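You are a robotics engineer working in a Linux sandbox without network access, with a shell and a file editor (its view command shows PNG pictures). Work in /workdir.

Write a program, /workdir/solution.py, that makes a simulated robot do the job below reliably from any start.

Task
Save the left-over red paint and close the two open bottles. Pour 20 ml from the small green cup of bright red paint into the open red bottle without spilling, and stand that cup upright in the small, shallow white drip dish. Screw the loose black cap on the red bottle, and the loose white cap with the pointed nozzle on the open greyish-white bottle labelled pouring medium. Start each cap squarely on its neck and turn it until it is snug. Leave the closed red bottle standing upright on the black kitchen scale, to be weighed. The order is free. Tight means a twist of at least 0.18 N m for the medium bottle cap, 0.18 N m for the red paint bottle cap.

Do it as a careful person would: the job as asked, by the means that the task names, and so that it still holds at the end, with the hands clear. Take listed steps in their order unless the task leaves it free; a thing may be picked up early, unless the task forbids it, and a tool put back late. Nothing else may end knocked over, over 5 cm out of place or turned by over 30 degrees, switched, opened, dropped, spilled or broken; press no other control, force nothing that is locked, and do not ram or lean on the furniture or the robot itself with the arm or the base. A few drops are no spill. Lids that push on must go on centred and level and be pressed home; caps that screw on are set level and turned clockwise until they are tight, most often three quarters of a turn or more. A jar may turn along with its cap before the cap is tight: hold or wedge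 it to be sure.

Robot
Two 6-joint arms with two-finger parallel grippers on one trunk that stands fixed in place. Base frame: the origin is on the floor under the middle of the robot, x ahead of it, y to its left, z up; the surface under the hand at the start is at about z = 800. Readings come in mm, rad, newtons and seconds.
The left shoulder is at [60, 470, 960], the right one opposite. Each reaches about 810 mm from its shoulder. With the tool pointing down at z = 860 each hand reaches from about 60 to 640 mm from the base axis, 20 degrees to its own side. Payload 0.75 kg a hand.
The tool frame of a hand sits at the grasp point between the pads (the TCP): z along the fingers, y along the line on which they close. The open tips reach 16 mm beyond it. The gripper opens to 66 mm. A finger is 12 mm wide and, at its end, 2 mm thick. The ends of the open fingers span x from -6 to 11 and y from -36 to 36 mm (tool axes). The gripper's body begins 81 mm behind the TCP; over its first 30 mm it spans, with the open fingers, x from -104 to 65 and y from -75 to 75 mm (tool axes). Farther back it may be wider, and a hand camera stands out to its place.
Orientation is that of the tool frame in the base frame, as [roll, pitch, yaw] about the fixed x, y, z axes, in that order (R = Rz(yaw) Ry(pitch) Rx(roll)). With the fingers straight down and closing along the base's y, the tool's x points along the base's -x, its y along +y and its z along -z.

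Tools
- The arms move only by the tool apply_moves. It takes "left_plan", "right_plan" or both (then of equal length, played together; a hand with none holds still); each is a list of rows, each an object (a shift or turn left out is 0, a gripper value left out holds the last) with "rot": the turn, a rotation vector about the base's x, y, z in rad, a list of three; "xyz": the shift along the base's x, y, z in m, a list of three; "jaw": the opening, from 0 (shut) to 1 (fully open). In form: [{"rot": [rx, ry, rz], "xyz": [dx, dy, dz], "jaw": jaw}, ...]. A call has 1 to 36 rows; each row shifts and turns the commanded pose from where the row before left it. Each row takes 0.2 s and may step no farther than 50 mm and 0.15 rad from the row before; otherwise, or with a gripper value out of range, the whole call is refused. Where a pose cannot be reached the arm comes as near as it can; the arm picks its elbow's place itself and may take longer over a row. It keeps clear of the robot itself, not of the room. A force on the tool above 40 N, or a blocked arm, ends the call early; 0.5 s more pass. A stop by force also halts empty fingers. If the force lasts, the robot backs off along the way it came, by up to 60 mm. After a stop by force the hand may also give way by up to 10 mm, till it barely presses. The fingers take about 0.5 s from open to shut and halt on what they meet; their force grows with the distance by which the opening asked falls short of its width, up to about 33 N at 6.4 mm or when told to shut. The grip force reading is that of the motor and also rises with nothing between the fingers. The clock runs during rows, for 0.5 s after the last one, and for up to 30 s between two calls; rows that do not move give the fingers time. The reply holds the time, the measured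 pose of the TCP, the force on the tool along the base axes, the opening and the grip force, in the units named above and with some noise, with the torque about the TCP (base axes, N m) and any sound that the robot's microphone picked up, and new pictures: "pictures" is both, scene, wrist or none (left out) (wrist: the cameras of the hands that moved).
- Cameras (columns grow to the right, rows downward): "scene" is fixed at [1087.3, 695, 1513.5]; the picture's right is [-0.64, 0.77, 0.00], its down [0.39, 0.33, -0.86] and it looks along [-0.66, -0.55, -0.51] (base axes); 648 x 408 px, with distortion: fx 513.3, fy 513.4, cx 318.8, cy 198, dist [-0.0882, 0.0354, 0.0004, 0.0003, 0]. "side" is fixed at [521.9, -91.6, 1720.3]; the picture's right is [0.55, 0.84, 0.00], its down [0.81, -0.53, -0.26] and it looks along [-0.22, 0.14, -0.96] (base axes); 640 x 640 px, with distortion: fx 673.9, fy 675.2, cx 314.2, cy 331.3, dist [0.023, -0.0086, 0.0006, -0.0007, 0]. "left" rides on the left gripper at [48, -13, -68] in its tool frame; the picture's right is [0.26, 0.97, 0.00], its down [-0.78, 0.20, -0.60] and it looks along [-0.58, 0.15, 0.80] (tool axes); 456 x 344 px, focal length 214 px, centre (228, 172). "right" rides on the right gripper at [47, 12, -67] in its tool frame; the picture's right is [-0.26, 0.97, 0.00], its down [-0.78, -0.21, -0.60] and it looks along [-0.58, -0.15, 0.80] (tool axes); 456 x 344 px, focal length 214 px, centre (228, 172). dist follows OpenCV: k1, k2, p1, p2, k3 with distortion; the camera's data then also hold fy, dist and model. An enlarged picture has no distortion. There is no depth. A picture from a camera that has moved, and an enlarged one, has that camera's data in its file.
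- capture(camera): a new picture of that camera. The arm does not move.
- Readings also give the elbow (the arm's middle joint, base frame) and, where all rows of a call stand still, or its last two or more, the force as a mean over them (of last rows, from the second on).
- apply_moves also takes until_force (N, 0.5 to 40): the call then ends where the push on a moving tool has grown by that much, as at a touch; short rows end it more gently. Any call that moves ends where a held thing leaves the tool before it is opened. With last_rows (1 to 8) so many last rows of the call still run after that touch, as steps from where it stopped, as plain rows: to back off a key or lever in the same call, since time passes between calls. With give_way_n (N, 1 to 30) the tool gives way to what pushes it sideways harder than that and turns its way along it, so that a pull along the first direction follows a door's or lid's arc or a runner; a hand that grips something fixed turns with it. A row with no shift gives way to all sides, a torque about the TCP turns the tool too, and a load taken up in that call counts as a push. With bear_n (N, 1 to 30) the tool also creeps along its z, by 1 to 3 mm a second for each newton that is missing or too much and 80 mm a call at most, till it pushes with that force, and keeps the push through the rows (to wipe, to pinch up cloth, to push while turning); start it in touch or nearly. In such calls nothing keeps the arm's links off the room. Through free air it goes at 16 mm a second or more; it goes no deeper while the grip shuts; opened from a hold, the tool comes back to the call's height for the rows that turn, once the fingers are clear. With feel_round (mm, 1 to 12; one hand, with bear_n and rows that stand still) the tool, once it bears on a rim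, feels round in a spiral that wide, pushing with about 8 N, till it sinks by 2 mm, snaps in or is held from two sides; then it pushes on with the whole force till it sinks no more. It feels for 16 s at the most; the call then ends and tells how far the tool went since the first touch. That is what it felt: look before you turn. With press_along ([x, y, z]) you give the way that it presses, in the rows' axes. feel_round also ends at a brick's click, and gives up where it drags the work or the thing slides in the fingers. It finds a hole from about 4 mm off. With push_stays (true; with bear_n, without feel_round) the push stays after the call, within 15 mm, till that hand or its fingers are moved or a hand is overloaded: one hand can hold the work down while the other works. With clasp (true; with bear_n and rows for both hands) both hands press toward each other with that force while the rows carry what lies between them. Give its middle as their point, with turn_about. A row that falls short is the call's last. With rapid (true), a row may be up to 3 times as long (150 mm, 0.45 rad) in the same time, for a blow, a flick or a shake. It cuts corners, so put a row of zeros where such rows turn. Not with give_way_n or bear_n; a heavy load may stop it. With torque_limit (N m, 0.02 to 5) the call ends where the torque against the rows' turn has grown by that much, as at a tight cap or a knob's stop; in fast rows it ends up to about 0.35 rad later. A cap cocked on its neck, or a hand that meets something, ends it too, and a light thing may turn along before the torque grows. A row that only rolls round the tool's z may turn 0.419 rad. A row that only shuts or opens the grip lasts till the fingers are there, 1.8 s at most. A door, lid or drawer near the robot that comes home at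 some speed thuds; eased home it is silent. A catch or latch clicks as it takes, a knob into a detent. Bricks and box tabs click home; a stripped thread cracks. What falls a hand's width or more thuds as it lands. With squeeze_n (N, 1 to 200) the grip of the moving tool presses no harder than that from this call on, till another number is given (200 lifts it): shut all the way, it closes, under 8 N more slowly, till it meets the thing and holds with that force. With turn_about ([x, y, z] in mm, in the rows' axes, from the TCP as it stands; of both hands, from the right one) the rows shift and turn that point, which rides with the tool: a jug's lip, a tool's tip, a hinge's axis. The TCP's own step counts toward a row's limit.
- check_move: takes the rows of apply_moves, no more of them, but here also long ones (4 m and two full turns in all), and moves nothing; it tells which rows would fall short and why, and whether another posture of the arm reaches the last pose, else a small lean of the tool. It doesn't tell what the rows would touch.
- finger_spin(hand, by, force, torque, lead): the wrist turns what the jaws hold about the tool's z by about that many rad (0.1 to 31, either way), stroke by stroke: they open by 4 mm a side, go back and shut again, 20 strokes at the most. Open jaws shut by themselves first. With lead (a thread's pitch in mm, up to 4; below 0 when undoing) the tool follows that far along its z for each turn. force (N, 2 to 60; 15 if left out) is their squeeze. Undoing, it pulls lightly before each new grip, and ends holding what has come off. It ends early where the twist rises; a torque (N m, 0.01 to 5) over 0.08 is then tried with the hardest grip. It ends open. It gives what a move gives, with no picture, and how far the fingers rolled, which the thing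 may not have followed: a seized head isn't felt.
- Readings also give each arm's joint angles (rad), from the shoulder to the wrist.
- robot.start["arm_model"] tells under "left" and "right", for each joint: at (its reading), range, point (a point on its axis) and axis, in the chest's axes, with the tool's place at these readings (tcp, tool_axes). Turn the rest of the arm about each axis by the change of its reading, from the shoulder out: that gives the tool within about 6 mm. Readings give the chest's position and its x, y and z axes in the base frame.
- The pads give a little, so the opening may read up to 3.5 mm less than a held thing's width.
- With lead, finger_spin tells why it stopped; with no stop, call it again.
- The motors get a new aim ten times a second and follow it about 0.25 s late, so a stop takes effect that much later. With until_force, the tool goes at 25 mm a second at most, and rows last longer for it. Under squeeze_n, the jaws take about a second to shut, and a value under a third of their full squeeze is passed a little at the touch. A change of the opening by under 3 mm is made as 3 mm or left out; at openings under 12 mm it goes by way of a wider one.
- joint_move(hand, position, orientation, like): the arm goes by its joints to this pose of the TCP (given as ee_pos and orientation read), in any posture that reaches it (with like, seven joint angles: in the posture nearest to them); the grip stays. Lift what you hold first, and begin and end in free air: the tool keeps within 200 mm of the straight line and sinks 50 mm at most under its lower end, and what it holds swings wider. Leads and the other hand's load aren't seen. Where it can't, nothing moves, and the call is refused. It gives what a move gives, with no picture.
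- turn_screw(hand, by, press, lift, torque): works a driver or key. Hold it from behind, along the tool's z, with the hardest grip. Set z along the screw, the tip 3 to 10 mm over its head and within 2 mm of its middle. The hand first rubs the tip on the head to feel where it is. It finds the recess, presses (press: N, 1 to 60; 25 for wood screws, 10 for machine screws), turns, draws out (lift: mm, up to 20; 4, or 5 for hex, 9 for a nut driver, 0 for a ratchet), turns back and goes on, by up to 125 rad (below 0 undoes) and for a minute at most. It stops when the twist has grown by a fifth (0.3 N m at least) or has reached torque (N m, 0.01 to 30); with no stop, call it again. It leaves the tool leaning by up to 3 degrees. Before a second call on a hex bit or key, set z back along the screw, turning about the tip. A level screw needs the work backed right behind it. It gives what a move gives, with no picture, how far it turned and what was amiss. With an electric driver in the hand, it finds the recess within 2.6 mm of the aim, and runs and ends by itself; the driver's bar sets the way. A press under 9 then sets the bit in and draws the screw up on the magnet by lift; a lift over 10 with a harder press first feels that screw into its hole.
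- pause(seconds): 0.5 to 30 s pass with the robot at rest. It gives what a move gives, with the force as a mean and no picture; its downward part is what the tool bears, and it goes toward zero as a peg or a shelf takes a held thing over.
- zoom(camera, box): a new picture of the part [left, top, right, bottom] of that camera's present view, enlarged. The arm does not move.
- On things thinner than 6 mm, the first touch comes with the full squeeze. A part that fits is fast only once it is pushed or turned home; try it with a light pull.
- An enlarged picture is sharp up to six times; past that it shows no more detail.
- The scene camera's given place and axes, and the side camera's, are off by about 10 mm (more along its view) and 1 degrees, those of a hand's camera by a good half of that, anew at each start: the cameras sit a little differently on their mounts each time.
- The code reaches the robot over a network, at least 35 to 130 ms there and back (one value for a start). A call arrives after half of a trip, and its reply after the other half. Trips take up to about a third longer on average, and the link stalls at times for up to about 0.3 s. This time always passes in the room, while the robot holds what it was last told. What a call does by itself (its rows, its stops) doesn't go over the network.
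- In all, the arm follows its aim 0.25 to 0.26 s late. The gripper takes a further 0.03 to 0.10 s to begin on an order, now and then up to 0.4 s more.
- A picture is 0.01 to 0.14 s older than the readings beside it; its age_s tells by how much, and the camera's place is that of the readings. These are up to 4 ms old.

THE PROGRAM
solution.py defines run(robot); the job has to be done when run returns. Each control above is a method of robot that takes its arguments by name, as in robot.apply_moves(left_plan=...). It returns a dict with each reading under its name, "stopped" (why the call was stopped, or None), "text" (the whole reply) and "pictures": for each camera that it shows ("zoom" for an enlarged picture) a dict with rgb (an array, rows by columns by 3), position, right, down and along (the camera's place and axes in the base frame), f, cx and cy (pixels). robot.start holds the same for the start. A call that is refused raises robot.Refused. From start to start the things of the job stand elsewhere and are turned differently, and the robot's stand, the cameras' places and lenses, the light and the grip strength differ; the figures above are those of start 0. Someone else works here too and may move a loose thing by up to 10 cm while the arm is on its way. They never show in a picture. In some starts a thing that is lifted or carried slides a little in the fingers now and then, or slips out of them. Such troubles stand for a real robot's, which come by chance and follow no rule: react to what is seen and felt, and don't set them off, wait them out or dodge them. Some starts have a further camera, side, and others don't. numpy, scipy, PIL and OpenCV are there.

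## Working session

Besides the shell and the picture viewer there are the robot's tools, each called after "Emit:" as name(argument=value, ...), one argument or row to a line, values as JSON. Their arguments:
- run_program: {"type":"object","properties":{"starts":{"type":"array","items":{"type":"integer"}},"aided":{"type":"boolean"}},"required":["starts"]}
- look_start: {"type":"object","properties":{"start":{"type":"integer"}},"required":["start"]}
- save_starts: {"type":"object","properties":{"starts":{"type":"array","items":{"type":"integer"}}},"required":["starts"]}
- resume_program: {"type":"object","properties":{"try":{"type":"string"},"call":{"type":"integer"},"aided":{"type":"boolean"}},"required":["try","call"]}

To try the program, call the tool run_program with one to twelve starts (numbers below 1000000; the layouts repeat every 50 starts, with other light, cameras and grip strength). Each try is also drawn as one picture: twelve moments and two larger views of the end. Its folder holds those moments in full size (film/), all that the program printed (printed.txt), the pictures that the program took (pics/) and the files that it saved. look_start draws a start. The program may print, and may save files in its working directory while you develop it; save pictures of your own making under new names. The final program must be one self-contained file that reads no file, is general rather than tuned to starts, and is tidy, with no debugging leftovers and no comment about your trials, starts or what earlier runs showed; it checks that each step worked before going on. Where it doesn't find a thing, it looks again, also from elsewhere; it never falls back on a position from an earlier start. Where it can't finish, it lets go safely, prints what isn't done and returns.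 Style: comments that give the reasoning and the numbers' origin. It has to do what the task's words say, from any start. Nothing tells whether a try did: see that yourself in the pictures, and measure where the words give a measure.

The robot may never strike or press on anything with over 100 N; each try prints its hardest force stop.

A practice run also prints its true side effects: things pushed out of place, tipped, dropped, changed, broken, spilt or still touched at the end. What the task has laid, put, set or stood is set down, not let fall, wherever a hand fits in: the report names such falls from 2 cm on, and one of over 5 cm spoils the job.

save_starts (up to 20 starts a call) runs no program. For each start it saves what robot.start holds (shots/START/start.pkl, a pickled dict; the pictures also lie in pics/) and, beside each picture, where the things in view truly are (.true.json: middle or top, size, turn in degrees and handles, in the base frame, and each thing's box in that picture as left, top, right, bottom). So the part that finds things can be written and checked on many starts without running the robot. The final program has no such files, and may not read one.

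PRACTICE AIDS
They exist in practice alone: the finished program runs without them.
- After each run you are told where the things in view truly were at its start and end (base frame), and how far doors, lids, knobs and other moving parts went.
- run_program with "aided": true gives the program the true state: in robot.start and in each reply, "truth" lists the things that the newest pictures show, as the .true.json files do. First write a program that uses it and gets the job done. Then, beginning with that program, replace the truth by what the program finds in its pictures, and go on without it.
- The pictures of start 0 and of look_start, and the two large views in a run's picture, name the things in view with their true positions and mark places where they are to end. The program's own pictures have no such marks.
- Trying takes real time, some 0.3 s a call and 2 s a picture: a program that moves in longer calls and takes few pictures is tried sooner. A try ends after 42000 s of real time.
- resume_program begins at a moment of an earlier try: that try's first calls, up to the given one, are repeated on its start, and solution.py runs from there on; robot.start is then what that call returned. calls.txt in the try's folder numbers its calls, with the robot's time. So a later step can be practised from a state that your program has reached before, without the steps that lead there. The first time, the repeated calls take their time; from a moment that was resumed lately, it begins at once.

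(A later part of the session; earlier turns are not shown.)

```bash
cd /workdir; cat dev/src/60_find.py dev/src/65_scale.py
```

```text
# ---------------------------------------------------------------- finding things

def edge_field(view):
    """Edge strengths (0 to 1) as vectors at twice the edges' angles, so that clutter cancels out."""
    if not hasattr(view, "edges"):
        scale = view.f / max(view.pose.p[2] - TABLE_Z, 150)  # pixels a mm, roughly
        blur = max(0.7, 0.6 * scale)
        tones = np.log(cv2.GaussianBlur(view.rgb.astype(np.float32), None, blur) + 20)
        gy, gx = np.gradient(tones * (2.5 * blur / np.sqrt(3)), axis=(0, 1))
        xx, yy, xy = (gx * gx).sum(2), (gy * gy).sum(2), (gx * gy).sum(2)
        step = np.sqrt(xx + yy) + 1e-4
        field = np.stack([xx - yy, 2 * xy], -1) / (step * (step + 0.06))[..., None]
        view.edges = cv2.GaussianBlur(field.astype(np.float32), None, scale)
    return view.edges


def edge_scores(shape, pose, shifts, views, hidden=None):
    """For each shift of a shape, how well the pictures' edges run along its outline, and how much
    of the outline is in sight (1 for each picture that shows all of it)."""
    total, sight = np.zeros(len(shifts)), np.zeros(len(shifts))
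    for view in views:
        if not view.inside(view.pixels(pose.at(shape.mesh[[0, -1], ::18]) + shifts[::37, None, None])).any():
            continue
        points, vectors = shape.outline(pose.inverse().at(view.pose.p))
        points, vectors = (a[::len(a) // 60 + 1] for a in (pose.at(points), vectors @ pose.R.T))
        tangent = view.pixels(points + vectors) - view.pixels(points)
        weight, angle = norm(tangent) / norm(tangent).sum(), 2 * np.arctan2(tangent[:, 1], tangent[:, 0])
        if hidden:
            weight[hidden(points, view)] = 0
        pixels = view.pixels(points + shifts[:, None])
        inside = view.inside(pixels)
        along = -(sample(edge_field(view), pixels) * np.c_[np.cos(angle), np.sin(angle)]).sum(-1)
        total += along * inside @ weight
        sight += inside @ weight
    return total, sight


def tone_share(thing, pose, views, hidden):
    """The share of a thing's visible part that has one of its kinds of colour."""
    points = pose.at((thing.shape.mesh[::len(thing.shape.mesh) // 10 + 1, ::6] * [0.75, 0.75, 0.9]).reshape(-1, 3))
    hits = []
    for view in views:
        seen = points[~hidden(points, view)]
        if len(seen):
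            rgb = sample(view.rgb, view.pixels(seen)) / view.white + 0.02
            r, g, b = rgb.T
            # The red paint has five times as much red as green or blue, the pink ones about twice.
            kinds = {"red": r > 2.8 * np.maximum(g, b), "green": (g > 1.25 * r) & (g > b), "dark": rgb.max(1) < 0.45,
                     "pale": (rgb.mean(1) > 0.45) & (rgb.min(1) > 0.75 * rgb.max(1))}
            hits += list(np.any([kinds[tone] for tone in thing.tones], 0))
    return np.mean(hits) if hits else 0.0


# The part of the table that the hands can reach, as two corners.
REACH = (200, -500), (800, 500)


class World:
    """Where the things are, kept up to date from pictures."""

    # Likeness runs from about 0.3 to 0.7 for a thing that is there, and stays under 0.22 for clutter.
    # Between the black fingers less of an outline shows.
    SURE, SURE_HELD = 0.24, 0.14

    def __init__(self, eyes):
        self.eyes = eyes
        self.things = {thing.name: thing for thing in job_things()}

    def others(self, *but):
        return [thing for thing in self.things.values() if thing not in but and thing.pose is not None]

    def hider(self, thing):
        def hidden(points, view):
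            eye, out = view.pose.p, ~view.inside(view.pixels(points))
            for body in view.postures + self.others(thing, self.things["scale"]):
                if not out.all():
                    out[~out] = body.hides(points[~out], eye)
            return out
        return hidden

    def on_surface(self, places, thing=None):
        """The places, put at the height of the table, the scale or, for the cup, the dish's floor."""
        scale, dish, places = self.things["scale"], self.things["dish"], np.array(places, float)
        places[..., 2] = TABLE_Z + scale.shape.height - 1
        above = scale.pose is not None and scale.shape.depth(scale.pose.inverse().at(places)) > 0
        places[..., 2] = TABLE_Z + scale.shape.height * above
        if thing is self.things["cup"] and dish.pose:
            places[..., 2] += DISH_FLOOR * (norm((places - dish.pose.p)[..., :2]) < 7)
        return places

    def cup_in_dish(self):
        """The dish leaves the cup 4 mm of play; a cup on its rim would be farther off."""
        cup, dish = self.things["cup"], self.things["dish"]
        return bool(cup.rest and dish.pose and not cup.carrier and norm((cup.pose.p - dish.pose.p)[:2]) < 7)

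    def clutter(self):
        """The other cups, the canvas and the tools begin some 10 cm beyond the scale. They aren't told
        apart: all there counts as taken up to a cup's height, save round the things of the job."""
        if not self.things["scale"].pose:
            return np.zeros((0, 3))
        x, y = np.meshgrid(self.things["scale"].pose.p[0] + np.arange(220, 400, 25), np.arange(-500, 500, 25))
        points = np.stack([x, y, 0 * x + TABLE_Z + 55], -1).reshape(-1, 3)
        standing = [thing.rest.p for thing in self.others()]
        return points[norm((points[:, None] - standing)[..., :2]).min(1) > 80]

    def likeness(self, thing, pose, views):
        """How much the pictures look as if the thing had that pose, and how much of it is in sight."""
        hidden = self.hider(thing)
        (total,), (sight,) = edge_scores(thing.shape, pose, np.zeros((1, 3)), views, hidden)
        return total / (sight + 0.3) * min(1, tone_share(thing, pose, views, hidden) / 0.7), sight

    def search(self, thing, views, low, high):
        """Looks for a standing thing between two corners; says whether it was found."""
        steps = np.arange(-48.0, 49, 4)
        shifts = np.stack(np.meshgrid(steps, steps, [0], indexing="ij"), -1).reshape(-1, 3)
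        known, thing.pose = thing.pose, None
        # The scale's outline only matches within a few degrees; most likely it stands square.
        for yaws in [[0], np.radians(np.arange(-87, 90, 6))][:1 + (thing.name == "scale")]:
            peaks = []
            for x, y, yaw in product(np.arange(low[0] + 50, high[0], 100), np.arange(low[1] + 50, high[1], 100), yaws):
                middle = np.array([x, y, TABLE_Z])
                places = self.on_surface(middle + shifts, thing)
                total, sight = edge_scores(thing.shape, Pose(middle, rot_z(yaw)), places - middle, views)
                score = (total / (sight + 1)).reshape(len(steps), -1)
                peaks += [(score.flat[k], Pose(places[k], rot_z(yaw)))
                          for k in np.flatnonzero(score == maximum_filter(score, 9))]
            poses = [pose for _, pose in sorted(peaks, key=lambda peak: -peak[0])[:12] if self.room_for(thing, pose)]
            poses = sorted(poses, key=lambda pose: -self.likeness(thing, pose, views)[0])[:2]
            if thing.name == "cup":
                poses = [max((pose * Pose([0, 0, 0], rot_z(a)) for a in np.radians(np.arange(0, 360, 20))),
                             key=lambda turned: self.likeness(thing, turned, views)[0]) for pose in poses]
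            if thing.round and known:
                poses = [Pose(pose.p, known.R) for pose in poses]
            poses = [self.fit(thing, pose, views, 3) for pose in poses]
            scores = [self.likeness(thing, pose, views)[0] for pose in poses]
            if max(scores, default=0) > self.SURE:
                thing.pose = poses[np.argmax(scores)]
                return True
        thing.pose = known
        return False

    def room_for(self, thing, pose):
        """Two things can't stand in one place, save the cup in the dish and whatever is on the scale."""
        return all(norm((pose.p - other.pose.p)[:2]) > 0.6 * (thing.shape.radius + other.shape.radius)
                   for other in self.others(thing, self.things["scale"])
                   if {thing.name, other.name} != {"cup", "dish"} and thing.name != "scale")

    def fit(self, thing, pose, views, doubt):
        """The pose of a standing thing, refined by up to twice the doubt (mm)."""
        give = bool(thing.carrier)  # a hand that holds it on the table may still make it lean
        spread = [doubt, doubt, 0.7 * give, 0.01 * give, 0.01 * give, 0 if thing.round else 2 * doubt / thing.shape.radius]
        return fit_outline(thing.shape, pose, views, spread, self.hider(thing))[0]

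    def find_all(self, views, look_closer):
        """Finds every thing that isn't where it was. look_closer() gives pictures from elsewhere."""
        def found():
            return (thing.pose and self.likeness(thing, thing.pose, views)[0] > self.SURE
                    or self.search(thing, views, *REACH))
        for thing in self.things.values():
            if self.in_the_open(thing) and not found():
                views = views + look_closer()
                if not found():
                    raise Trouble(f"the {thing.name} is not seen standing anywhere in reach")

    def in_the_open(self, thing):
        """Not in a hand, not screwed on a bottle, and not covered by the cup."""
        return not (thing.carrier or thing.joined or thing is self.things["dish"] and self.cup_in_dish())

    def refresh(self, arm, needed=None):
        """Checks with a hand's camera and the fixed ones that nothing has been moved, and follows what
        has. Says whether anything had, by more than a close look at the needed thing would make good."""
        views = [self.eyes.look(arm)] + [self.eyes.take(name) for name in self.eyes.fixed]
        moved = False
        for thing in filter(self.in_the_open, self.things.values()):
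            before = thing.pose
            likeness, sight = self.likeness(thing, before, views)
            if sight > 0.5 and likeness < 1.1 * self.SURE:
                if self.search(thing, views, before.p - 150, before.p + 150):
                    change = thing.pose.minus(before)
                    moved |= norm(change[:3]) > 10 or norm(change[3:]) > 0.2
                elif thing is needed and likeness < self.SURE:
                    raise Trouble(f"the {thing.name} is no longer where it was")
        return moved

    def close_ups(self, thing, arms):
        middle, radius = thing.pose.at(UP * thing.shape.height / 2), np.hypot(thing.shape.height / 2, thing.shape.radius)
        cameras = [arm.name for arm in arms] + list(self.eyes.fixed)
        return [view for view in (self.eyes.close_up(name, middle, radius + 12) for name in cameras) if view]

    def measure(self, thing, *arms):
        """Refines a standing thing's place from close-ups."""
        views = self.close_ups(thing, arms)
        pose = self.fit(thing, Pose(self.on_surface(thing.pose.p, thing), rot_z(bearing(thing.pose.R[:, 0]))), views, 3)
        if self.likeness(thing, pose, views)[0] < self.SURE:
            raise Trouble(f"the {thing.name} is not seen standing where it should")
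        thing.pose = pose

    def measure_held(self, thing, *arms):
        """Refines how a thing lies in the fingers: nearly as gripped, or slid and turned between them."""
        views, guess, hidden = self.close_ups(thing, arms), thing.pose, self.hider(thing)
        twist = 0 if thing.round else 1
        near = [1.2, 1.2, 1.2, 0.025, 0.025, 0.025 * twist]
        pose = fit_outline(thing.shape, guess, views, near, hidden)[0]
        far = fit_outline(thing.shape, guess, views, [4, 4, 6, 0.12, 0.12, 0.1 * twist], hidden)[0]
        far = fit_outline(thing.shape, far, views, near, hidden)[0]
        likeness = [self.likeness(thing, each, views)[0] for each in (pose, far)]
        if max(likeness) < self.SURE_HELD:
            raise Trouble(f"the {thing.name} is not seen between the fingers")
        thing.pose = far if likeness[1] > 1.15 * likeness[0] else pose


# ---------------------------------------------------------------- the scale's display

# Places on the scale, from the middle of its foot; the display (60 x 24 mm) is at the robot's end.
DISPLAY, PAN = np.array([-88.0, 0, 18]), np.array([18.0, 0, 18])

# The display's figures 0 to 9, each 11 x 14.4 mm, as ink (0 to 9) in 7 x 9 cells.
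FIGURES = """
    0389840 0168500 0489840 0489850 0004870 1888882 0279840 4888885 0589850 0489840
    1873692 2879500 3963792 3973693 0018880 2952221 1884692 2444594 2961594 2973792
    3940294 2329500 2410493 2310394 0076780 2940000 3930110 0000770 3940394 4930295
    4930196 0029500 0001782 0014781 0481780 3978860 5947740 0004920 1784781 4930296
    4930196 0029500 0017940 0039840 1830780 3863694 5974793 0018600 0587861 1985896
    4930196 0029500 0288300 0001495 6833883 0000197 5930295 0059200 4930296 0266396
    2950394 0029500 1882000 4620196 7888998 3510296 3930295 0088000 5920197 1310394
    0785881 2459743 5976663 3985794 0000780 3975793 1884792 0197000 3973694 1985881
    0168720 3766674 4777774 0378740 0000560 0378730 0268730 0174000 0378740 0378620"""


def read_display(view, scale):
    """The grams that a picture shows on the scale with that pose, or None."""
    def standard(cells):
        return unit(cells - cells.mean(-1, keepdims=True) + 1e-6)
    # The display and its surroundings, 5 values a mm and upright as seen from the robot.
    right, down = np.meshgrid(np.arange(-34, 34, 0.2), np.arange(-18, 16, 0.2))
    pixels = view.pixels(scale.at(np.stack([-down, -right, 0 * right], -1) + DISPLAY))
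    grey = sample(view.rgb.astype(np.float32).mean(2), pixels)
    # Ink is what is darker than its surroundings and under 5 mm wide, which holds under a glare too.
    ink = cv2.morphologyEx(cv2.GaussianBlur(grey, None, 1.5), cv2.MORPH_BLACKHAT, np.ones((25, 25)))
    cells = cv2.blur(ink, (8, 8))
    figures = np.array([list(word) for word in FIGURES.split()], float).reshape(9, 10, 7).swapaxes(0, 1)
    figures = standard(figures.reshape(10, 63))
    shifts = np.array(list(product(np.arange(-4, 4.1, 0.4), repeat=2)))  # for the errors of the poses
    grid = np.stack(np.meshgrid((np.arange(7) + 0.5) * 11 / 7, (np.arange(9) + 0.5) * 1.6), -1).reshape(63, 2)
    for length in (3, 2, 1):
        # The number and its "g" are centred together.
        corners = [(34 - 9.1 - 5.5 * length + 11 * k, 18 - 9.2) for k in range(length)]
        match = standard(sample(cells, 5 * (shifts[:, None, None] + np.array(corners)[:, None] + grid))) @ figures.T
        best = match[match.max(2).sum(1).argmax()]
        second, first = np.sort(best)[:, -2:].T
        if first.min() > 0.7:  # over 0.9 for the right figure in a sharp picture
            return int("".join(map(str, best.argmax(1)))) if first.min() > 0.82 and (first - second).min() > 0.02 else None
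    return None
```

```bash
cd /workdir; cat dev/src/70_plan.py
```

```text
# ---------------------------------------------------------------- planning

# Things travel this high above what they stand on: more than the arm sags on its way, and so low
# that a thing which slips has no real fall.
HOVER = 20.0
AROUND = np.radians(np.arange(0, 360, 20))
TILTS = (0, 0.3, -0.3, 0.6, -0.6, 0.9, -0.9)
PAD, TIPS = np.array([0, 0, 9.0]), np.array([[-3, 0, 16], [8.5, 0, 16]])  # in the tool's frame
STROKE = 2.7  # the wrist rolls this far (rad) to either side of its middle; its stops are at 3.0

# A way to have a hand at a thing: the thing's pose, the tool's in the thing's frame, and the joint
# angles with the hand drawn back from it.
Stance = namedtuple("Stance", "cost arm pose grip joints")
# Where a bottle is capped (None: where it stands) and by which arms; fetch(pose) gives a stance at
# the cap that keeps clear of the bottle and its holder.
WorkPlace = namedtuple("WorkPlace", "cost place holder turner fetch")


def by_cost(options):
    return sorted(filter(None, options), key=lambda option: option[0])


def cheapest(options):
    return next(iter(by_cost(options)), None)


def grip_pose(height, azimuth, tilt):
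    """The tool's pose in a thing's frame: the pads on its axis, the fingers' lowest corner at that height."""
    R = tool_axes(azimuth, tilt)
    return Pose(UP * (height - ((TIPS - PAD) @ R[2]).min()) - R @ PAD, R)


def drawn_back(thing, grip):
    """The grip, moved back along the fingers till their tips are 20 mm above or beside the thing."""
    above = (thing.shape.height + 20 - grip.at(TIPS)[:, 2].min()) / max(-grip.axis[2], 0.01)
    beside = (thing.shape.radius + 32) / max(norm(grip.axis[:2]), 0.01)
    return grip.shifted(-grip.axis * max(40, min(above, beside)))


def strain(q):
    """A cost for a rolled forearm, a nearly straight wrist and a wrist near the end of its roll."""
    return 0.5 * abs(q[3]) + 3 * max(0, 0.4 - abs(q[4])) + 0.1 * abs(q[5]) + 2 * max(0, abs(q[5]) - 2.6)


def change(q, like):
    """A cost for turning the wrist's joints, and for bending the wrist over to the other side."""
    return 0.15 * abs(q - like)[3:].sum() + 2 * (q[4] * like[4] < 0)


class Room:
    """What an arm must keep clear of: the table, the other arm, the things (but for some) and more points."""

    def __init__(self, world, arm, but=(), more=()):
        self.arm, self.kin = arm, arm.kin
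        arms = [other.posture.points() for other in world.eyes.arms.values() if other is not arm]
        things = [thing.pose.at(thing.shape.skin) for thing in world.others(*but)]
        self.cloud = np.concatenate([*things, *arms, *more, world.clutter()])

    def clearance(self, q, gap, load=None, grip=None):
        posture = Posture(self.kin, q, gap)
        least = min(np.min(posture.distances(self.cloud)), posture.tool.at(Posture.SKIN)[:, 2].min() - TABLE_Z)
        if load:
            least = min(least, -load.shape.depth((grip * posture.tool.inverse()).at(self.cloud)).max())
        return least

    def inward(self, pose):
        return -heading(bearing(pose.p - self.kin.shoulder))

    def stance(self, thing, pose, grip):
        """Rates a grip on a thing at a pose, with the ways in and up; None if it won't do."""
        tool, back = pose * grip, pose * drawn_back(thing, grip)
        poses = [back, tool.shifted((back.p - tool.p) / 2), tool, tool.shifted(UP * (HOVER + 10))]
        path = self.kin.trace(poses, slack=10)
        if path is None or Posture(self.kin, path[2], OPEN).distances(pose.at(thing.shape.skin))[1].min() < 8:
            return None
        clear = min(self.clearance(q, OPEN) for q in path)
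        if clear < 7:
            return None
        stretched = self.kin.inverse(poses[3], slack=30) is None
        cost = strain(path[2]) + 0.6 * norm(grip.axis[:2]) + 0.5 * stretched + 4 * max(0, 1 - clear / 30) ** 2
        return Stance(cost, self.arm, pose, grip, path[0])

    def grips(self, thing, pose, tilts=TILTS, height=None):
        """All stances at a standing thing, the best first. The cup's wall is only parallel across its
        spout, and up to half a radian on from there, away from the deeper of its two dents."""
        azimuths = (bearing(pose.R.T @ (pose.p - self.kin.shoulder)) + AROUND if thing.round
                    else np.add.outer([0, np.pi], [0, -0.25, -0.5]).ravel())
        return by_cost(self.stance(thing, pose, grip_pose(height or thing.grip, azimuth, tilt))
                       for azimuth, tilt in product(azimuths, tilts))

    def puts(self, thing, grip, like, place, yaws=AROUND):
        """All stances that stand a gripped thing at a place, coming from joint angles like; the best first."""
        stances = filter(None, (self.stance(thing, Pose(place, rot_z(yaw)), grip) for yaw in yaws))
        return by_cost(stance._replace(cost=stance.cost + change(stance.joints, like)) for stance in stances)

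    def route(self, goal):
        """Joint angles by which the empty hand swings to a goal: straight, or rising at either end."""
        def raised(q):
            tool = self.kin.forward(q)
            for up, back in ((80, 0), (0, 70), (80, 70), (170, 0), (170, 70), (170, 140), (260, 70), (260, 160)):
                yield self.kin.inverse(tool.shifted(UP * up + self.inward(tool) * back), q)

        def clear(a, b):
            steps = int(abs(b - a) @ [25, 25, 20, 8, 10, 6]) + 2  # about every 20 mm
            return min(min(self.clearance(q, gap), self.kin.forward(q).p[2] - TABLE_Z - 20)
                       for q in np.linspace(a, b, steps))
        start, gap = self.arm.joints, self.arm.gap
        wanted = min(25, clear(start, start) - 3, clear(goal, goal) - 3)
        ends = [[(q, clear(end, q)) for q in [end, *raised(end)] if q is not None] for end in (start, goal)]
        best = min(5, wanted - 1), None
        for (a, out), (b, into) in sorted(product(*ends), key=lambda o: norm(o[0][0] - start) + norm(o[1][0] - goal)):
            least = min(out, into) if min(out, into) <= best[0] else min(out, into, clear(a, b))
            if least > best[0]:
                best = least, [q for q in (a, b) if q is not start and q is not goal] + [goal]
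                if least >= wanted:
                    break
        if best[1] is None:
            raise Trouble(f"the {self.arm.name} hand has no free way")
        return best[1]

    def carry(self, thing, grip, start, like, goal):
        """Tool poses by which a gripped thing goes upright and as low as it can, from the tool's pose
        start with joint angles like these, to its own pose goal; or None."""
        def clear(path):
            return min(self.clearance(q, OPEN - 12, thing, grip) for q in path)

        def raised(pose, top):
            """Near the end of its reach the arm can only rise by drawing in."""
            poses = [pose.shifted(UP * (top - pose.p[2]) + self.inward(pose) * back) for back in (0, 40, 80, 120)]
            return next((pose for pose in poses if self.kin.inverse(pose, like, 5) is not None), poses[0])
        goal = goal * grip
        first, last = self.kin.inverse(start, like), self.kin.inverse(goal, like)
        if first is None or last is None:
            return None
        aside, wanted = np.cross(UP, heading(bearing(goal.p - start.p))), min(20, clear([first, last]) - 3)
        best = min(3, wanted - 1), None
        for lift, detour in sorted(product((0, 30, 60, 110, 170), (0, 50, -50, 100, -100, 150, -150)),
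                                   key=lambda way: way[0] + 0.4 * abs(way[1])):
            up, over = (raised(end, max(start.p[2], goal.p[2]) + lift) for end in (start, goal))
            middle = self.arm.between(up, over, 0.5).shifted(aside * detour)
            # Where the short way round would cross the wrist's stop, the thing is turned the long way.
            halfway = self.kin.inverse(middle, like)
            round_about = halfway is None or abs(halfway[5] - (first[5] + last[5]) / 2) > np.pi / 2
            corners = [start, up, *[Pose(middle.p, rot_z(np.pi * round_about) @ middle.R)] * bool(detour or round_about),
                       over, goal]
            legs, path = [(a, b) for a, b in zip(corners, corners[1:]) if norm(b.minus(a)) > 0.01], [first]
            for a, b in legs:
                leg = path and self.arm.straight(a, b, 75, path[-1])
                path = leg and path + leg
            if path and clear(path) > best[0]:
                best = clear(path), [b for _, b in legs]
                if best[0] > wanted:
                    break
        return best[1]

    def delivery(self, thing, grip, start, like, place, yaws=AROUND):
        """The best stance for standing a gripped thing at a place that also has a way to it; or None."""
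        for stance in self.puts(thing, grip, like, place, yaws)[:4]:
            if self.carry(thing, grip, start, like, stance.pose.shifted(UP * HOVER)) is not None:
                return stance
        return None


class Pouring:
    """How the cup is held to the bottle. Tipped toward its spout, the paint creeps out at the dents
    beside it; so it goes over the round side of the rim."""

    LIP = np.array([-27.9, 0, 53.6])
    # What the cup's cone holds (ml) up to its lip at a tilt (degrees), integrated from its shape.
    TILT = np.array([20, 28, 36, 40, 44, 48, 52, 56, 60, 64, 68, 72, 76, 80, 84])
    HOLDS = np.array([75.6, 67, 57.5, 52.2, 46.4, 39.9, 33.3, 27, 21.3, 16.1, 11.5, 7.6, 4.2, 1.6, 0])

    def __init__(self, bottle, azimuth):
        self.bottle, self.azimuth = bottle, azimuth

    def cup(self, degrees):
        """The cup's pose at a tilt. The paint clings to the wall and drops some 10 mm behind the lip,
        so the lip goes 8 mm past the mouth's middle, as low as leaves the wall 4 mm off the neck.
        Nearly upright, the cup can't get that far and keeps back."""
        shape, tilt = self.bottle.shape, np.radians(degrees)
        cos, sin = np.cos(tilt + 0.096), np.sin(tilt + 0.096)  # of the wall, which flares by 5 in 52
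        gap = 4 + 4 * max(0, 1 - tilt / 0.5)
        radii, below = shape.radii[-18:, 0], shape.height - shape.heights[-18:]
        high = np.clip((gap + (radii[-2] + 8) * cos) / sin, 8, 28)
        across = min(8, (((high + below) * sin - gap) / max(cos, 0.01) - radii).min())
        R = rot_z(self.azimuth) @ rot_y(tilt) @ rot_z(np.pi)
        lip = self.bottle.pose.at(UP * shape.height) + heading(self.azimuth) * across + UP * high
        return Pose(lip - R @ self.LIP, R)

    def ready(self):
        """Where the cup arrives and leaves: a little back from the bottle."""
        return self.cup(0).shifted(UP * 10 - heading(self.azimuth) * 20)

    def tilt_for(self, degrees, ml):
        """The tilt at which ml more have run out than at the given one."""
        return np.interp(ml - np.interp(degrees, self.TILT, self.HOLDS), -self.HOLDS, self.TILT)


class Planner:
    """Chooses hands, grips and places."""

    def __init__(self, world):
        self.world = world
        self.scale, self.cup, self.red, self.dish = map(world.things.get, ("scale", "cup", "red bottle", "dish"))
        # The strip beside the scale, as far as the things stand, is free table; its edge is 4 cm farther out.
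        y = [thing.pose.p[1] for thing in world.others()]
        self.strip = self.scale.pose.p[0] + np.arange(-105, 100, 20), np.arange(min(y) - 20, max(y), 20)

    def free_arms(self):
        return [arm for arm in self.world.eyes.arms.values() if not arm.load]

    def spots(self, thing):
        """Free places for a thing on the strip; near and roomy ones first."""
        places = np.array([(x, y, TABLE_Z) for x, y in product(*self.strip)])
        cloud = Room(self.world, thing.carrier or self.free_arms()[0], [thing]).cloud
        cloud = cloud[cloud[:, 2] < TABLE_Z + 250]
        room = norm(places[:, None, :2] - cloud[:, :2]).min(1) - thing.shape.radius
        order = np.argsort(norm(places - thing.pose.p) + 3 * np.maximum(0, 60 - room))
        return [place for place in places[order[room[order] > 20]] if self.world.on_surface(place)[2] == TABLE_Z]

    def transfer(self, thing, pose, place, yaws=AROUND):
        """The best stance in which to take a thing at a pose, so as to stand it at a place."""
        options = []
        for arm in self.free_arms():
            room, costs = Room(self.world, arm, [thing]), [np.inf]
            for pick in room.grips(thing, pose):
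                puts = pick.cost < min(costs) and room.puts(thing, pick.grip, pick.joints, place, yaws)
                if puts:
                    costs.append(pick.cost + puts[0].cost)
                    options.append((costs[-1], room, pick))
        for cost, room, pick in by_cost(options)[:6]:
            if room.delivery(thing, pick.grip, pose.shifted(UP * HOVER) * pick.grip, pick.joints, place, yaws):
                return pick._replace(cost=cost)
        return None

    def stopover(self, thing, plan):
        """A place on the table, and a choice of turns, to which a thing can be brought and from which
        plan(pose) has a way, also if it ends up a little off; or None."""
        options = []
        for place in self.spots(thing)[::3][:20]:
            for yaw in [bearing(thing.pose.R[:, 0])] if thing.round else AROUND[::3]:
                onward = plan(Pose(place, rot_z(yaw)))
                yaws = AROUND if thing.round else [yaw]
                there = onward and self.transfer(thing, thing.pose, place, yaws)
                if there:
                    options.append((onward.cost + there.cost, place, yaws))
            if len(options) > 3:
                break
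        return cheapest(options)[1:] if options else None

    def out_of_the_way(self, thing):
        """The bottle that stands nearest to a thing, and a place well away from it; or None."""
        bottles = [(norm(other.pose.p - thing.pose.p), other) for other in self.world.others(thing)
                   if other.shape.height > 100 and not other.carrier]
        if bottles and cheapest(bottles)[0] < 200:
            bottle = cheapest(bottles)[1]
            for place in [place for place in self.spots(bottle) if norm(place - thing.pose.p) > 200][:30:3]:
                if self.transfer(bottle, bottle.pose, place):
                    return bottle, place
        return None

    def pouring(self, room, grip, start, like):
        """For a grip on the cup, the best direction to pour in: (cost, pouring, joint angles), or None."""
        options = []
        for azimuth in AROUND:
            pouring = Pouring(self.red, azimuth)
            cups = [pouring.ready()] + [pouring.cup(degrees) for degrees in range(0, 85, 12)]
            path = room.kin.trace([cup * grip for cup in cups], slack=15)
            clear = min(room.clearance(q, 50) for q in path) if path else 0
            if clear > 8:
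                cost = (max(strain(q) for q in path[3:]) + 0.3 * abs(np.diff(path, axis=0))[:, 3].sum()
                        + change(path[0], like) + 3 * max(0, 1 - clear / 20) ** 2 + 2 * (path[0][4] * path[-1][4] < 0))
                options.append((cost, pouring, path))
        return next((option for option in by_cost(options)[:3]
                     if room.carry(self.cup, grip, start, like, option[1].ready()) is not None), None)

    def pour_grip(self, pose):
        """The best stance at the cup for pouring; better if it also reaches the dish."""
        options = []
        for arm in self.free_arms():
            room = Room(self.world, arm, [self.cup])
            for pick in room.grips(self.cup, pose):
                if options and pick.cost > cheapest(options).cost:
                    break
                pour = self.pouring(room, pick.grip, pose.shifted(UP * HOVER) * pick.grip, pick.joints)
                if pour:
                    puts = room.puts(self.cup, pick.grip, pour[2][0], self.dish.pose.p)
                    options.append(pick._replace(cost=pick.cost + pour[0] + min([4] + [put.cost for put in puts])))
        return cheapest(options)

    def lookouts(self, arm, pourer, path):
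        """Joint angles at which a hand's camera sees the scale's display while the other pours, each
        from another direction than those before, since a lamp may be mirrored in it."""
        postures = [Posture(pourer.kin, q, 50) for q in path]
        room = Room(self.world, arm, more=[posture.points() for posture in postures])
        corners = self.scale.pose.at(DISPLAY + np.array(list(product((-16, 16), (-36, 0, 36), [0]))))
        middle, lens, tried = corners.mean(0), self.world.eyes.lens[arm.name], []
        for distance, z, swing, tilt in product((200, 260, 320, 380), (1050, 1120), (0, 0.35, -0.35), (0.3, 0.6, 0.9)):
            azimuth = bearing(middle - arm.kin.shoulder) + swing
            place = middle - heading(azimuth) * distance + UP * (z - middle[2])
            q = arm.kin.inverse(Pose(place, tool_axes(azimuth, tilt)), slack=15)
            if q is None or strain(q) > 1 or room.clearance(q, OPEN) < 50:
                continue
            lens.pose = arm.kin.forward(q) * arm.cal.seat()
            eye, screens = lens.pose.p, postures + [Posture(arm.kin, q, 60), *self.world.others(self.scale, self.cup)]
            if (lens.inside(lens.pixels(corners), 25).all() and all(unit(eye - middle) @ old < 0.97 for old in tried)
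                    and not any(screen.hides(corners, eye).any() for screen in screens)):
                tried.append(unit(eye - middle))
                yield q

    def side_hold(self, arm, bottle, pose):
        """A grip on the bottle's body from the side: nearly level, so that the other hand can turn
        above it, and so high that the camera clears the table."""
        return cheapest(Room(self.world, arm, [bottle]).grips(bottle, pose, [1.48], 76))

    def cap_grip(self, arm, cap, but, more, pose):
        """A cap is turned about the tool's axis, so it has to be taken from straight above."""
        return cheapest(Room(self.world, arm, [cap, *but], more).grips(cap, pose, [0]))

    @staticmethod
    def on_neck(arm, cap, foot):
        """The upright tool's pose on a cap with its foot there, the wrist wound back for a full stroke."""
        return Pose(foot + UP * grip_pose(cap.grip, 0, 0).p[2], tool_axes(bearing(foot - arm.kin.shoulder), 0, -STROKE))

    def work_places(self, bottle, cap):
        """For either way of sharing the work, the best place at which one hand can hold the bottle while
        the other turns the cap; best where the bottle stands, and where the cap can be fetched as it lies."""
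        best, arms = [], self.free_arms()
        places = [bottle.pose.p] * int(bottle.pose.p[2] < TABLE_Z + 5) + self.spots(bottle)
        for holder, turner in (arms, arms[::-1]):
            around, options = Room(self.world, turner, [bottle, cap]), []
            for place in places:
                pose = Pose(place, bottle.pose.R)
                top = self.on_neck(turner, cap, pose.at(UP * bottle.shape.height))
                path = turner.kin.trace([top.shifted(UP * (cap.shape.height + 5)), top.shifted(UP * -14)], slack=8)
                hold = path and len(options) < 30 and self.side_hold(holder, bottle, pose)
                if not hold or min(around.clearance(path[1] + turner.roll(angle), 50) for angle in range(6)) < 20:
                    continue
                holding = Posture(holder.kin, holder.kin.inverse(pose * hold.grip, hold.joints), 60)
                fetch = partial(self.cap_grip, turner, cap, [bottle], [pose.at(bottle.shape.skin), holding.points()])
                pick, moved = cap.pose and fetch(cap.pose), norm(place - bottle.pose.p)
                cost = hold.cost + (pick.cost if pick else 3) + moved / 300 + 2 * (moved > 0)
                options.append(WorkPlace(cost, place if moved else None, holder, turner, fetch))
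            # A bottle that can't get there in one move goes by way of another place.
            best.append(next((work for work in by_cost(options)[:6]
                              if work.place is None or self.transfer(bottle, bottle.pose, work.place)),
                             options and cheapest(options)._replace(cost=cheapest(options).cost + 3)))
        if not any(best):
            raise Trouble(f"there is no room to work on the {bottle.name}")
        return by_cost(best)
```

```bash
cd /workdir; cat dev/src/80_job.py
```

```text
# ---------------------------------------------------------------- handling things

class Hands:
    """Takes, carries and sets down things, and checks each of these steps."""

    def __init__(self, robot):
        self.link = Link(robot)
        self.arms = {name: Arm(self.link, name) for name in ("left", "right")}
        self.eyes = Eyes(self.link, self.arms)
        self.world = World(self.eyes)
        self.planner = None

    def travel(self, arm, goal):
        for q in Room(self.world, arm).route(goal):
            arm.swing(q)

    def park(self, arm):
        if abs(arm.parking - arm.joints).max() > 0.15:
            self.travel(arm, arm.parking)
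            arm.reset(arm.parking)

    def look_closer(self):
        """Pictures from the free hands, high over the table."""
        views = []
        for arm in self.arms.values():
            if not arm.load:
                for q in survey_joints(arm):
                    self.travel(arm, q)
                    views.append(self.eyes.look(arm))
                self.park(arm)
        return views

    def look_around(self):
        """The first time, this calibrates the cameras and the arms."""
        self.world.find_all(self.eyes.overview() if self.eyes.ready else self.eyes.survey(), self.look_closer)
        self.planner = self.planner or Planner(self.world)

    def make_reachable(self, thing, *plans):
        """For a thing at which no plan(pose) has a stance: brings it elsewhere, or a bottle out of its way."""
        for plan in plans:
            stopover = self.planner.stopover(thing, plan)
            if stopover:
                return self.bring(thing, *stopover, direct=True)
        move = self.planner.out_of_the_way(thing)
        if not move:
            raise Trouble(f"no hand can get at the {thing.name} as it stands")
        self.bring(*move, direct=True)

    def grasp(self, thing, plan, squeeze=None):
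        """Closes a hand on a thing in the stance that plan(pose) chooses, and returns that arm."""
        for _ in range(5):
            stance = plan(thing.pose)
            for arm in self.planner.free_arms():
                if not stance or arm is not stance.arm:
                    self.park(arm)
            if not stance:
                self.make_reachable(thing, plan)
                continue
            arm, back = stance.arm, drawn_back(thing, stance.grip)
            arm.jaws(OPEN)
            self.travel(arm, stance.joints)
            arm.settle(thing.pose * back, within=3)
            if self.world.refresh(arm, thing):
                continue
            self.world.measure(thing, arm)
            # The fingertips are lined up just before they pass the thing, and again at the grip.
            arm.go(thing.pose * back.shifted(back.axis * 15), 50, within=1, height=2)
            arm.go(thing.pose * stance.grip, 50, within=0.8, height=1.2)
            arm.load = thing
            arm.jaws(0, squeeze or thing.squeeze)
            # The pads give up to 3.5 mm, and a paper cup some more.
            width = 2 * np.interp(stance.grip.at(PAD)[2], thing.shape.heights, thing.shape.radii.mean(1))
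            if not -8 < arm.gap - width < 4:
                raise Trouble(f"the fingers closed to {arm.gap:.0f} mm on the {thing.name}, which is {width:.0f} mm wide")
            # Closing has drawn the thing, or the soft arm, to the middle between the fingers.
            thing.carrier, thing.held, thing.width = arm, arm.pose.inverse() * thing.pose, arm.gap
            thing.held.p[1] -= thing.held.at(UP * stance.grip.at(PAD)[2])[1]
            return arm
        raise Trouble(f"the {thing.name} can't be gripped")

    def take(self, thing, plan):
        arm = self.grasp(thing, plan)
        arm.go(arm.pose.shifted(UP * HOVER), 40, within=3)
        self.check_hold(arm)
        return arm

    @staticmethod
    def check_hold(arm):
        if arm.gap < arm.load.width - 6:
            raise Trouble(f"the {arm.load.name} has slipped out of the fingers")

    def carry(self, arm, goal):
        thing = arm.load
        way = Room(self.world, arm, [thing]).carry(thing, thing.held.inverse(), arm.pose, arm.joints, goal)
        if way is None:
            raise Trouble(f"there is no free way for the {thing.name}")
        for pose in way:
            arm.go(pose, 90, within=4)
            self.check_hold(arm)

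    def delivery(self, arm, place, yaws=AROUND):
        thing = arm.load
        return Room(self.world, arm, [thing]).delivery(thing, thing.held.inverse(), arm.pose, arm.joints, place, yaws)

    def put(self, arm, place, yaws=AROUND, support=None):
        """Stands the carried thing at a place, which is in the support's frame if there is one."""
        def target():
            return support.pose.at(place) if support else place
        thing = arm.load
        for _ in range(4):
            stance = self.delivery(arm, target(), yaws)
            if not stance:
                raise Trouble(f"the {thing.name} can't be set down there as it is held")
            self.carry(arm, stance.pose.shifted(UP * HOVER))
            if not self.world.refresh(arm, support):
                break
        if support and support.round:
            self.world.measure(support, arm)
        self.world.measure_held(thing, arm)
        goal, grip = Pose(target(), stance.pose.R), thing.held.inverse()
        # Lined up once above the dish's rim and once inside it, the thing is set down with a light touch.
        for height in (13, 5):
            arm.go(goal.shifted(UP * height) * grip, 25, within=1, height=2, point=thing.held.p)
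        for _ in range(3):
            arm.line(goal.shifted(-UP * 1.5) * grip, 15)
            if thing.pose.p[2] < goal.p[2] + 1:
                break
        self.check_hold(arm)
        if thing.pose.p[2] > goal.p[2] + 4:
            arm.line(arm.pose.shifted(UP * HOVER), 30)
            raise Trouble(f"the {thing.name} came down on something")
        self.release(arm)

    def release(self, arm):
        """Opens the hand on a standing thing, draws it back and parks it."""
        thing = arm.load
        if thing.carrier is arm:
            thing.rest = Pose(self.world.on_surface(thing.pose.p, thing), rot_z(bearing(thing.pose.R[:, 0])))
            thing.carrier = None
        arm.jaws(OPEN)
        arm.load = None
        back = thing.pose * drawn_back(thing, thing.pose.inverse() * arm.pose)
        # At the end of its reach the arm has to draw in as well.
        ways = [back.shifted(-inward * heading(bearing(back.p - arm.kin.shoulder))) for inward in (0, 8, 20)]
        arm.line(next((way for way in ways if arm.straight(arm.pose, way, 60, arm.joints)), back), 60)
        self.park(arm)

    def bring(self, thing, place, yaws=AROUND, support=None, direct=False):
        """Moves a thing to a place, by way of another unless direct, and sees that it stands there."""
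        def target():
            return support.pose.at(place) if support else place

        def plan(pose):
            stance = self.planner.transfer(thing, pose, target(), yaws)
            if direct and not stance:
                raise Trouble(f"no hand can move the {thing.name}")
            return stance
        if thing.carrier and not self.delivery(thing.carrier, target(), yaws):
            self.set_aside(thing.carrier)
        self.put(thing.carrier or self.take(thing, plan), place, yaws, support)
        self.world.measure(thing)

    def set_aside(self, arm):
        for place in self.planner.spots(arm.load)[::2]:
            if self.delivery(arm, place):
                return self.put(arm, place)
        raise Trouble(f"there is no room to set the {arm.load.name} down")

    def let_go(self):
        """Leaves both hands empty and parked, whatever they were doing; the higher hand goes first.
        What is in the air is set down, not dropped."""
        for arm in sorted(self.arms.values(), key=lambda arm: -arm.pose.p[2]):
            thing = arm.load
            if (thing and thing.carrier is arm and arm.gap > thing.width - 6
                    and thing.pose.p[2] > self.world.on_surface(thing.pose.p, thing)[2] + 4):
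                self.set_aside(arm)
            elif thing:
                self.release(arm)
            self.park(arm)


# ---------------------------------------------------------------- the job

ML = 20
DENSITY = 1.12  # g/ml: the scale's gain over the fall of the paint's level in the cup
TIGHT = 0.3  # N m: the 0.18 asked, and a margin for the running friction that the stop counts in
# A cap drops this far (mm) over its neck to the thread, and goes down by so much more till it is tight.
DROP, THREAD = 9.4, 4.0


class Job(Hands):
    def __init__(self, robot):
        super().__init__(robot)
        self.scale, self.cup, self.dish, self.red, self.medium = map(
            self.world.things.get, ("scale", "cup", "dish", "red bottle", "medium bottle"))
        self.caps = {self.red: self.world.things["black cap"], self.medium: self.world.things["white cap"]}
        self.tare = None

    def steps(self):
        return [("find the things", self.look_around),
                ("pour 20 ml into the red bottle", self.pour),
                ("stand the cup in the dish", self.cup_to_dish),
                ("close the red bottle", partial(self.close, self.red)),
                ("stand the red bottle on the scale", self.red_to_scale),
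                ("close the medium bottle", partial(self.close, self.medium)),
                ("see that all is still in place", self.last_look)]

    def red_to_scale(self):
        if norm(self.red.pose.p - self.scale.pose.at(PAN)) > 30:
            self.bring(self.red, PAN, support=self.scale)

    def cup_to_dish(self):
        if not self.world.cup_in_dish():
            self.bring(self.cup, UP * DISH_FLOOR, support=self.dish)
        if not self.world.cup_in_dish():
            raise Trouble("the cup stands beside the dish's middle")

    def last_look(self):
        self.look_around()
        self.cup_to_dish()
        self.red_to_scale()

    # -------- pouring

    def weigh(self, cameras):
        """The scale's reading or None, from the first of the cameras that shows it; that one moves to the front."""
        for name in list(cameras):
            view = self.eyes.close_up(name, self.scale.pose.at(DISPLAY), 45)
            grams = view and read_display(view, self.scale.pose)
            if grams is not None:
                cameras.sort(key=lambda camera: camera != name)
                return grams
        return None

    def tip(self, arm, pouring, start, end, rate):
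        """Tilts the cup from start to end (degrees) at a rate (degrees a second)."""
        tilts = start + (end - start) * arm.eased(abs(end - start) / (0.2 * rate))
        path = arm.kin.trace([pouring.cup(degrees) * self.cup.held.inverse() for degrees in tilts], arm.joints)
        if path is None:
            raise Trouble("the arm can't tilt the cup so far")
        arm.follow(path, rest=0)

    def pour(self):
        """The bottle stands on the scale, so that the scale tells how much has gone in."""
        def poured():
            for _ in range(3):
                grams = self.weigh(cameras)
                if grams is not None:
                    self.tare = grams if self.tare is None else self.tare
                    return (grams - self.tare) / DENSITY
            raise Trouble("no camera can read the scale")
        self.red_to_scale()
        arm = self.take(self.cup, self.planner.pour_grip)
        for _ in range(4):
            best = self.planner.pouring(Room(self.world, arm, [self.cup]), self.cup.held.inverse(), arm.pose, arm.joints)
            if not best:
                raise Trouble("the cup can't be brought to the bottle as it is held")
            _, pouring, path = best
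            self.carry(arm, pouring.ready())
            if not self.world.refresh(arm, self.red):
                break
        if norm(self.red.pose.p - self.scale.pose.at(PAN)) > 50:
            raise Trouble("the red bottle no longer stands on the scale's pan")
        watcher = self.planner.free_arms()[0]
        cameras = [watcher.name, *self.eyes.fixed]
        watcher.jaws(OPEN)
        for lookout in self.planner.lookouts(watcher, arm, path):
            self.travel(watcher, lookout)
            self.eyes.look(watcher)
            if self.weigh(cameras[:1]) is not None:
                break
        self.world.measure(self.red, arm, watcher)
        self.world.measure_held(self.cup, arm, watcher)
        poured()  # before the cup could touch the bottle
        arm.go(pouring.cup(0) * self.cup.held.inverse(), 30, within=2)
        self.dose(arm, pouring, poured)
        arm.line(pouring.ready() * self.cup.held.inverse(), 30)
        self.park(watcher)

    def dose(self, arm, pouring, poured):
        """Tilts in steps till paint runs; what has run out at that tilt then tells the tilt for the
        rest. The steps are wide because the thick paint stalls at the lip after small ones."""
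        tilt, goal = 0, 24  # a cup filled to 10 mm below its rim only begins to run beyond this
        ml = first = poured()
        try:
            while ml < ML - 2:
                if tilt >= Pouring.TILT[-1]:
                    raise Trouble(f"the cup is empty after {ml:.0f} ml")
                self.tip(arm, pouring, tilt, goal, 8)
                tilt = goal
                arm.settle(pouring.cup(tilt) * self.cup.held.inverse(), 2, self.cup.held.at(Pouring.LIP), tries=2)
                self.check_hold(arm)
                readings = [poured()]
                while readings[-1] < ML - 0.5 and (len(readings) < 3 or readings[-1] > readings[-3] + 0.5):
                    self.link.call("pause", seconds=0.7)
                    readings.append(poured())
                ml = readings[-1]
                if ml > first + 40:
                    raise Trouble("the cup or the hand rests on the bottle")
                goal = min(tilt + 6 if ml < first + 1.5 else pouring.tilt_for(tilt, ML - ml), Pouring.TILT[-1])
        finally:
            # Tilted back a little, the cup stays over the mouth till the last drops have fallen.
            self.tip(arm, pouring, tilt, max(tilt - 15, 0), 20)
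            self.link.call("pause", seconds=3)
            self.tip(arm, pouring, max(tilt - 15, 0), 0, 12)
        print(f"{poured():.1f} ml poured")

    # -------- closing

    def close(self, bottle):
        """One hand holds the bottle on the table, since it would turn along, and the other screws."""
        cap = self.caps[bottle]
        for _ in range(4):
            works = self.planner.work_places(bottle, cap)
            _, place, holder, turner, fetch = works[0]
            if cap.joined or fetch(cap.pose):
                break
            self.make_reachable(cap, *[work.fetch for work in works])
        if place is not None:
            self.bring(bottle, place)
        self.grasp(bottle, partial(self.planner.side_hold, holder, bottle), 28)
        holder.line(holder.pose.shifted(-UP * 3), 15)  # the soft arm would let the bottle float
        if cap.joined:
            self.over_cap(bottle, cap, turner)
        else:
            self.take(cap, partial(self.planner.cap_grip, turner, cap, [], []))
            self.start_cap(bottle, cap, turner)
        self.tighten(bottle, cap, turner)
        self.release(turner)
        self.release(holder)
        self.world.measure(bottle)

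    def start_cap(self, bottle, cap, turner):
        """Sets the cap squarely on the neck and gives it half a turn; from then on it is part of the bottle."""
        def sunk():
            return (bottle.pose.at(UP * bottle.shape.height) - cap.pose.p)[2]
        for _ in range(3):
            # The hand stops short, where its camera still sees the mouth beyond the cap.
            top = self.planner.on_neck(turner, cap, bottle.pose.at(UP * bottle.shape.height))
            self.carry(turner, top.shifted(UP * 25 - top.R[:, 0] * 25) * cap.held)
            self.eyes.look(turner)
            self.world.measure_held(cap, turner)
            if cap.held.axis @ -UP < np.cos(0.08) or norm(cap.held.p[:2]) > 3:
                raise Trouble(f"the {cap.name} sits askew in the fingers")
            self.world.measure(bottle, turner)
            top = top.shifted(bottle.pose.at(UP * bottle.shape.height) - (top * cap.held).p)
            for height in (12, 4):
                turner.go(top.shifted(UP * height), 25, within=0.8, height=2.5, point=cap.held.p, tries=3)
            turner.line(top.shifted(-UP * 3), 10)
            self.check_hold(turner)
            turner.jaws(0)
            turner.bear(6)
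            if sunk() < DROP - 4:  # with under a millimetre of play, it often catches on the rim
                turner.bear(6, feel_round=4)
            if sunk() > DROP - 4:
                # A cap that is on straight runs freely for well over half a turn; a cocked one jams.
                start = turner.rolled
                if not self.screw(turner, 2.5):
                    bottle.put_on(cap, bottle.shape.height - DROP - THREAD)
                    turner.load = bottle
                    return
                turner.bear(2, start - turner.rolled - 0.1)
            turner.line(top.shifted(UP * 20), 20)
        raise Trouble(f"the {cap.name} won't go on squarely")

    def over_cap(self, bottle, cap, turner):
        """Brings the open hand round a cap that is already on its neck."""
        top = self.planner.on_neck(turner, cap, bottle.pose.at(UP * (bottle.shape.height - cap.shape.height + 2)))
        above = turner.kin.inverse(top.shifted(UP * (cap.shape.height + 10)))
        if above is None:
            raise Trouble(f"the {cap.name} is out of reach")
        turner.jaws(OPEN)
        self.travel(turner, above)
        turner.load = bottle
        turner.go(top, 40, height=1.5)

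    @staticmethod
    def screw(turner, angle):
        """Turns a cap clockwise under a light push, which follows the thread down; says whether its
        twist reached TIGHT."""
        stopped = turner.bear(5, angle, torque_limit=TIGHT)
        if stopped and "torque grew" not in stopped:
            raise Trouble(f"the {turner.name} arm was {stopped}")
        return bool(stopped)

    def tighten(self, bottle, cap, turner):
        """Each new grip begins without twist, so the twist that has grown at the stop is all of it."""
        for _ in range(5):
            turner.jaws(0)
            if abs(turner.gap - 2 * cap.shape.radius) > 4:
                raise Trouble(f"the fingers don't hold the {cap.name}")
            if self.screw(turner, min(3.5, STROKE - turner.rolled)):
                return
            turner.jaws(2 * cap.shape.radius + 14)
            turner.play([turner.command - turner.roll(STROKE + turner.rolled)])
            # The fingertips must stay above the cap's edge, or they would grip the bottle's shoulder.
            foot = bottle.pose.at(UP * (bottle.shape.height - cap.shape.height + 1))
            turner.settle(self.planner.on_neck(turner, cap, foot), within=2.5)
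        raise Trouble(f"the {cap.name} turns and turns without getting tight")


def run(robot):
    job = Job(robot)
    steps, failures = job.steps(), 0
    while steps and failures < 4:
        try:
            if failures:
                job.let_go()
                job.look_around()
            steps[0][1]()
            steps, failures = steps[1:], 0
        except (Trouble, robot.Refused) as trouble:
            print(f"Trying to {steps[0][0]}: {trouble}")
            failures += 1
    if steps:
        try:
            job.let_go()
        except (Trouble, robot.Refused) as trouble:
            print(f"Trying to let go: {trouble}")
        print("Not done: " + "; ".join(name for name, _ in steps))
```

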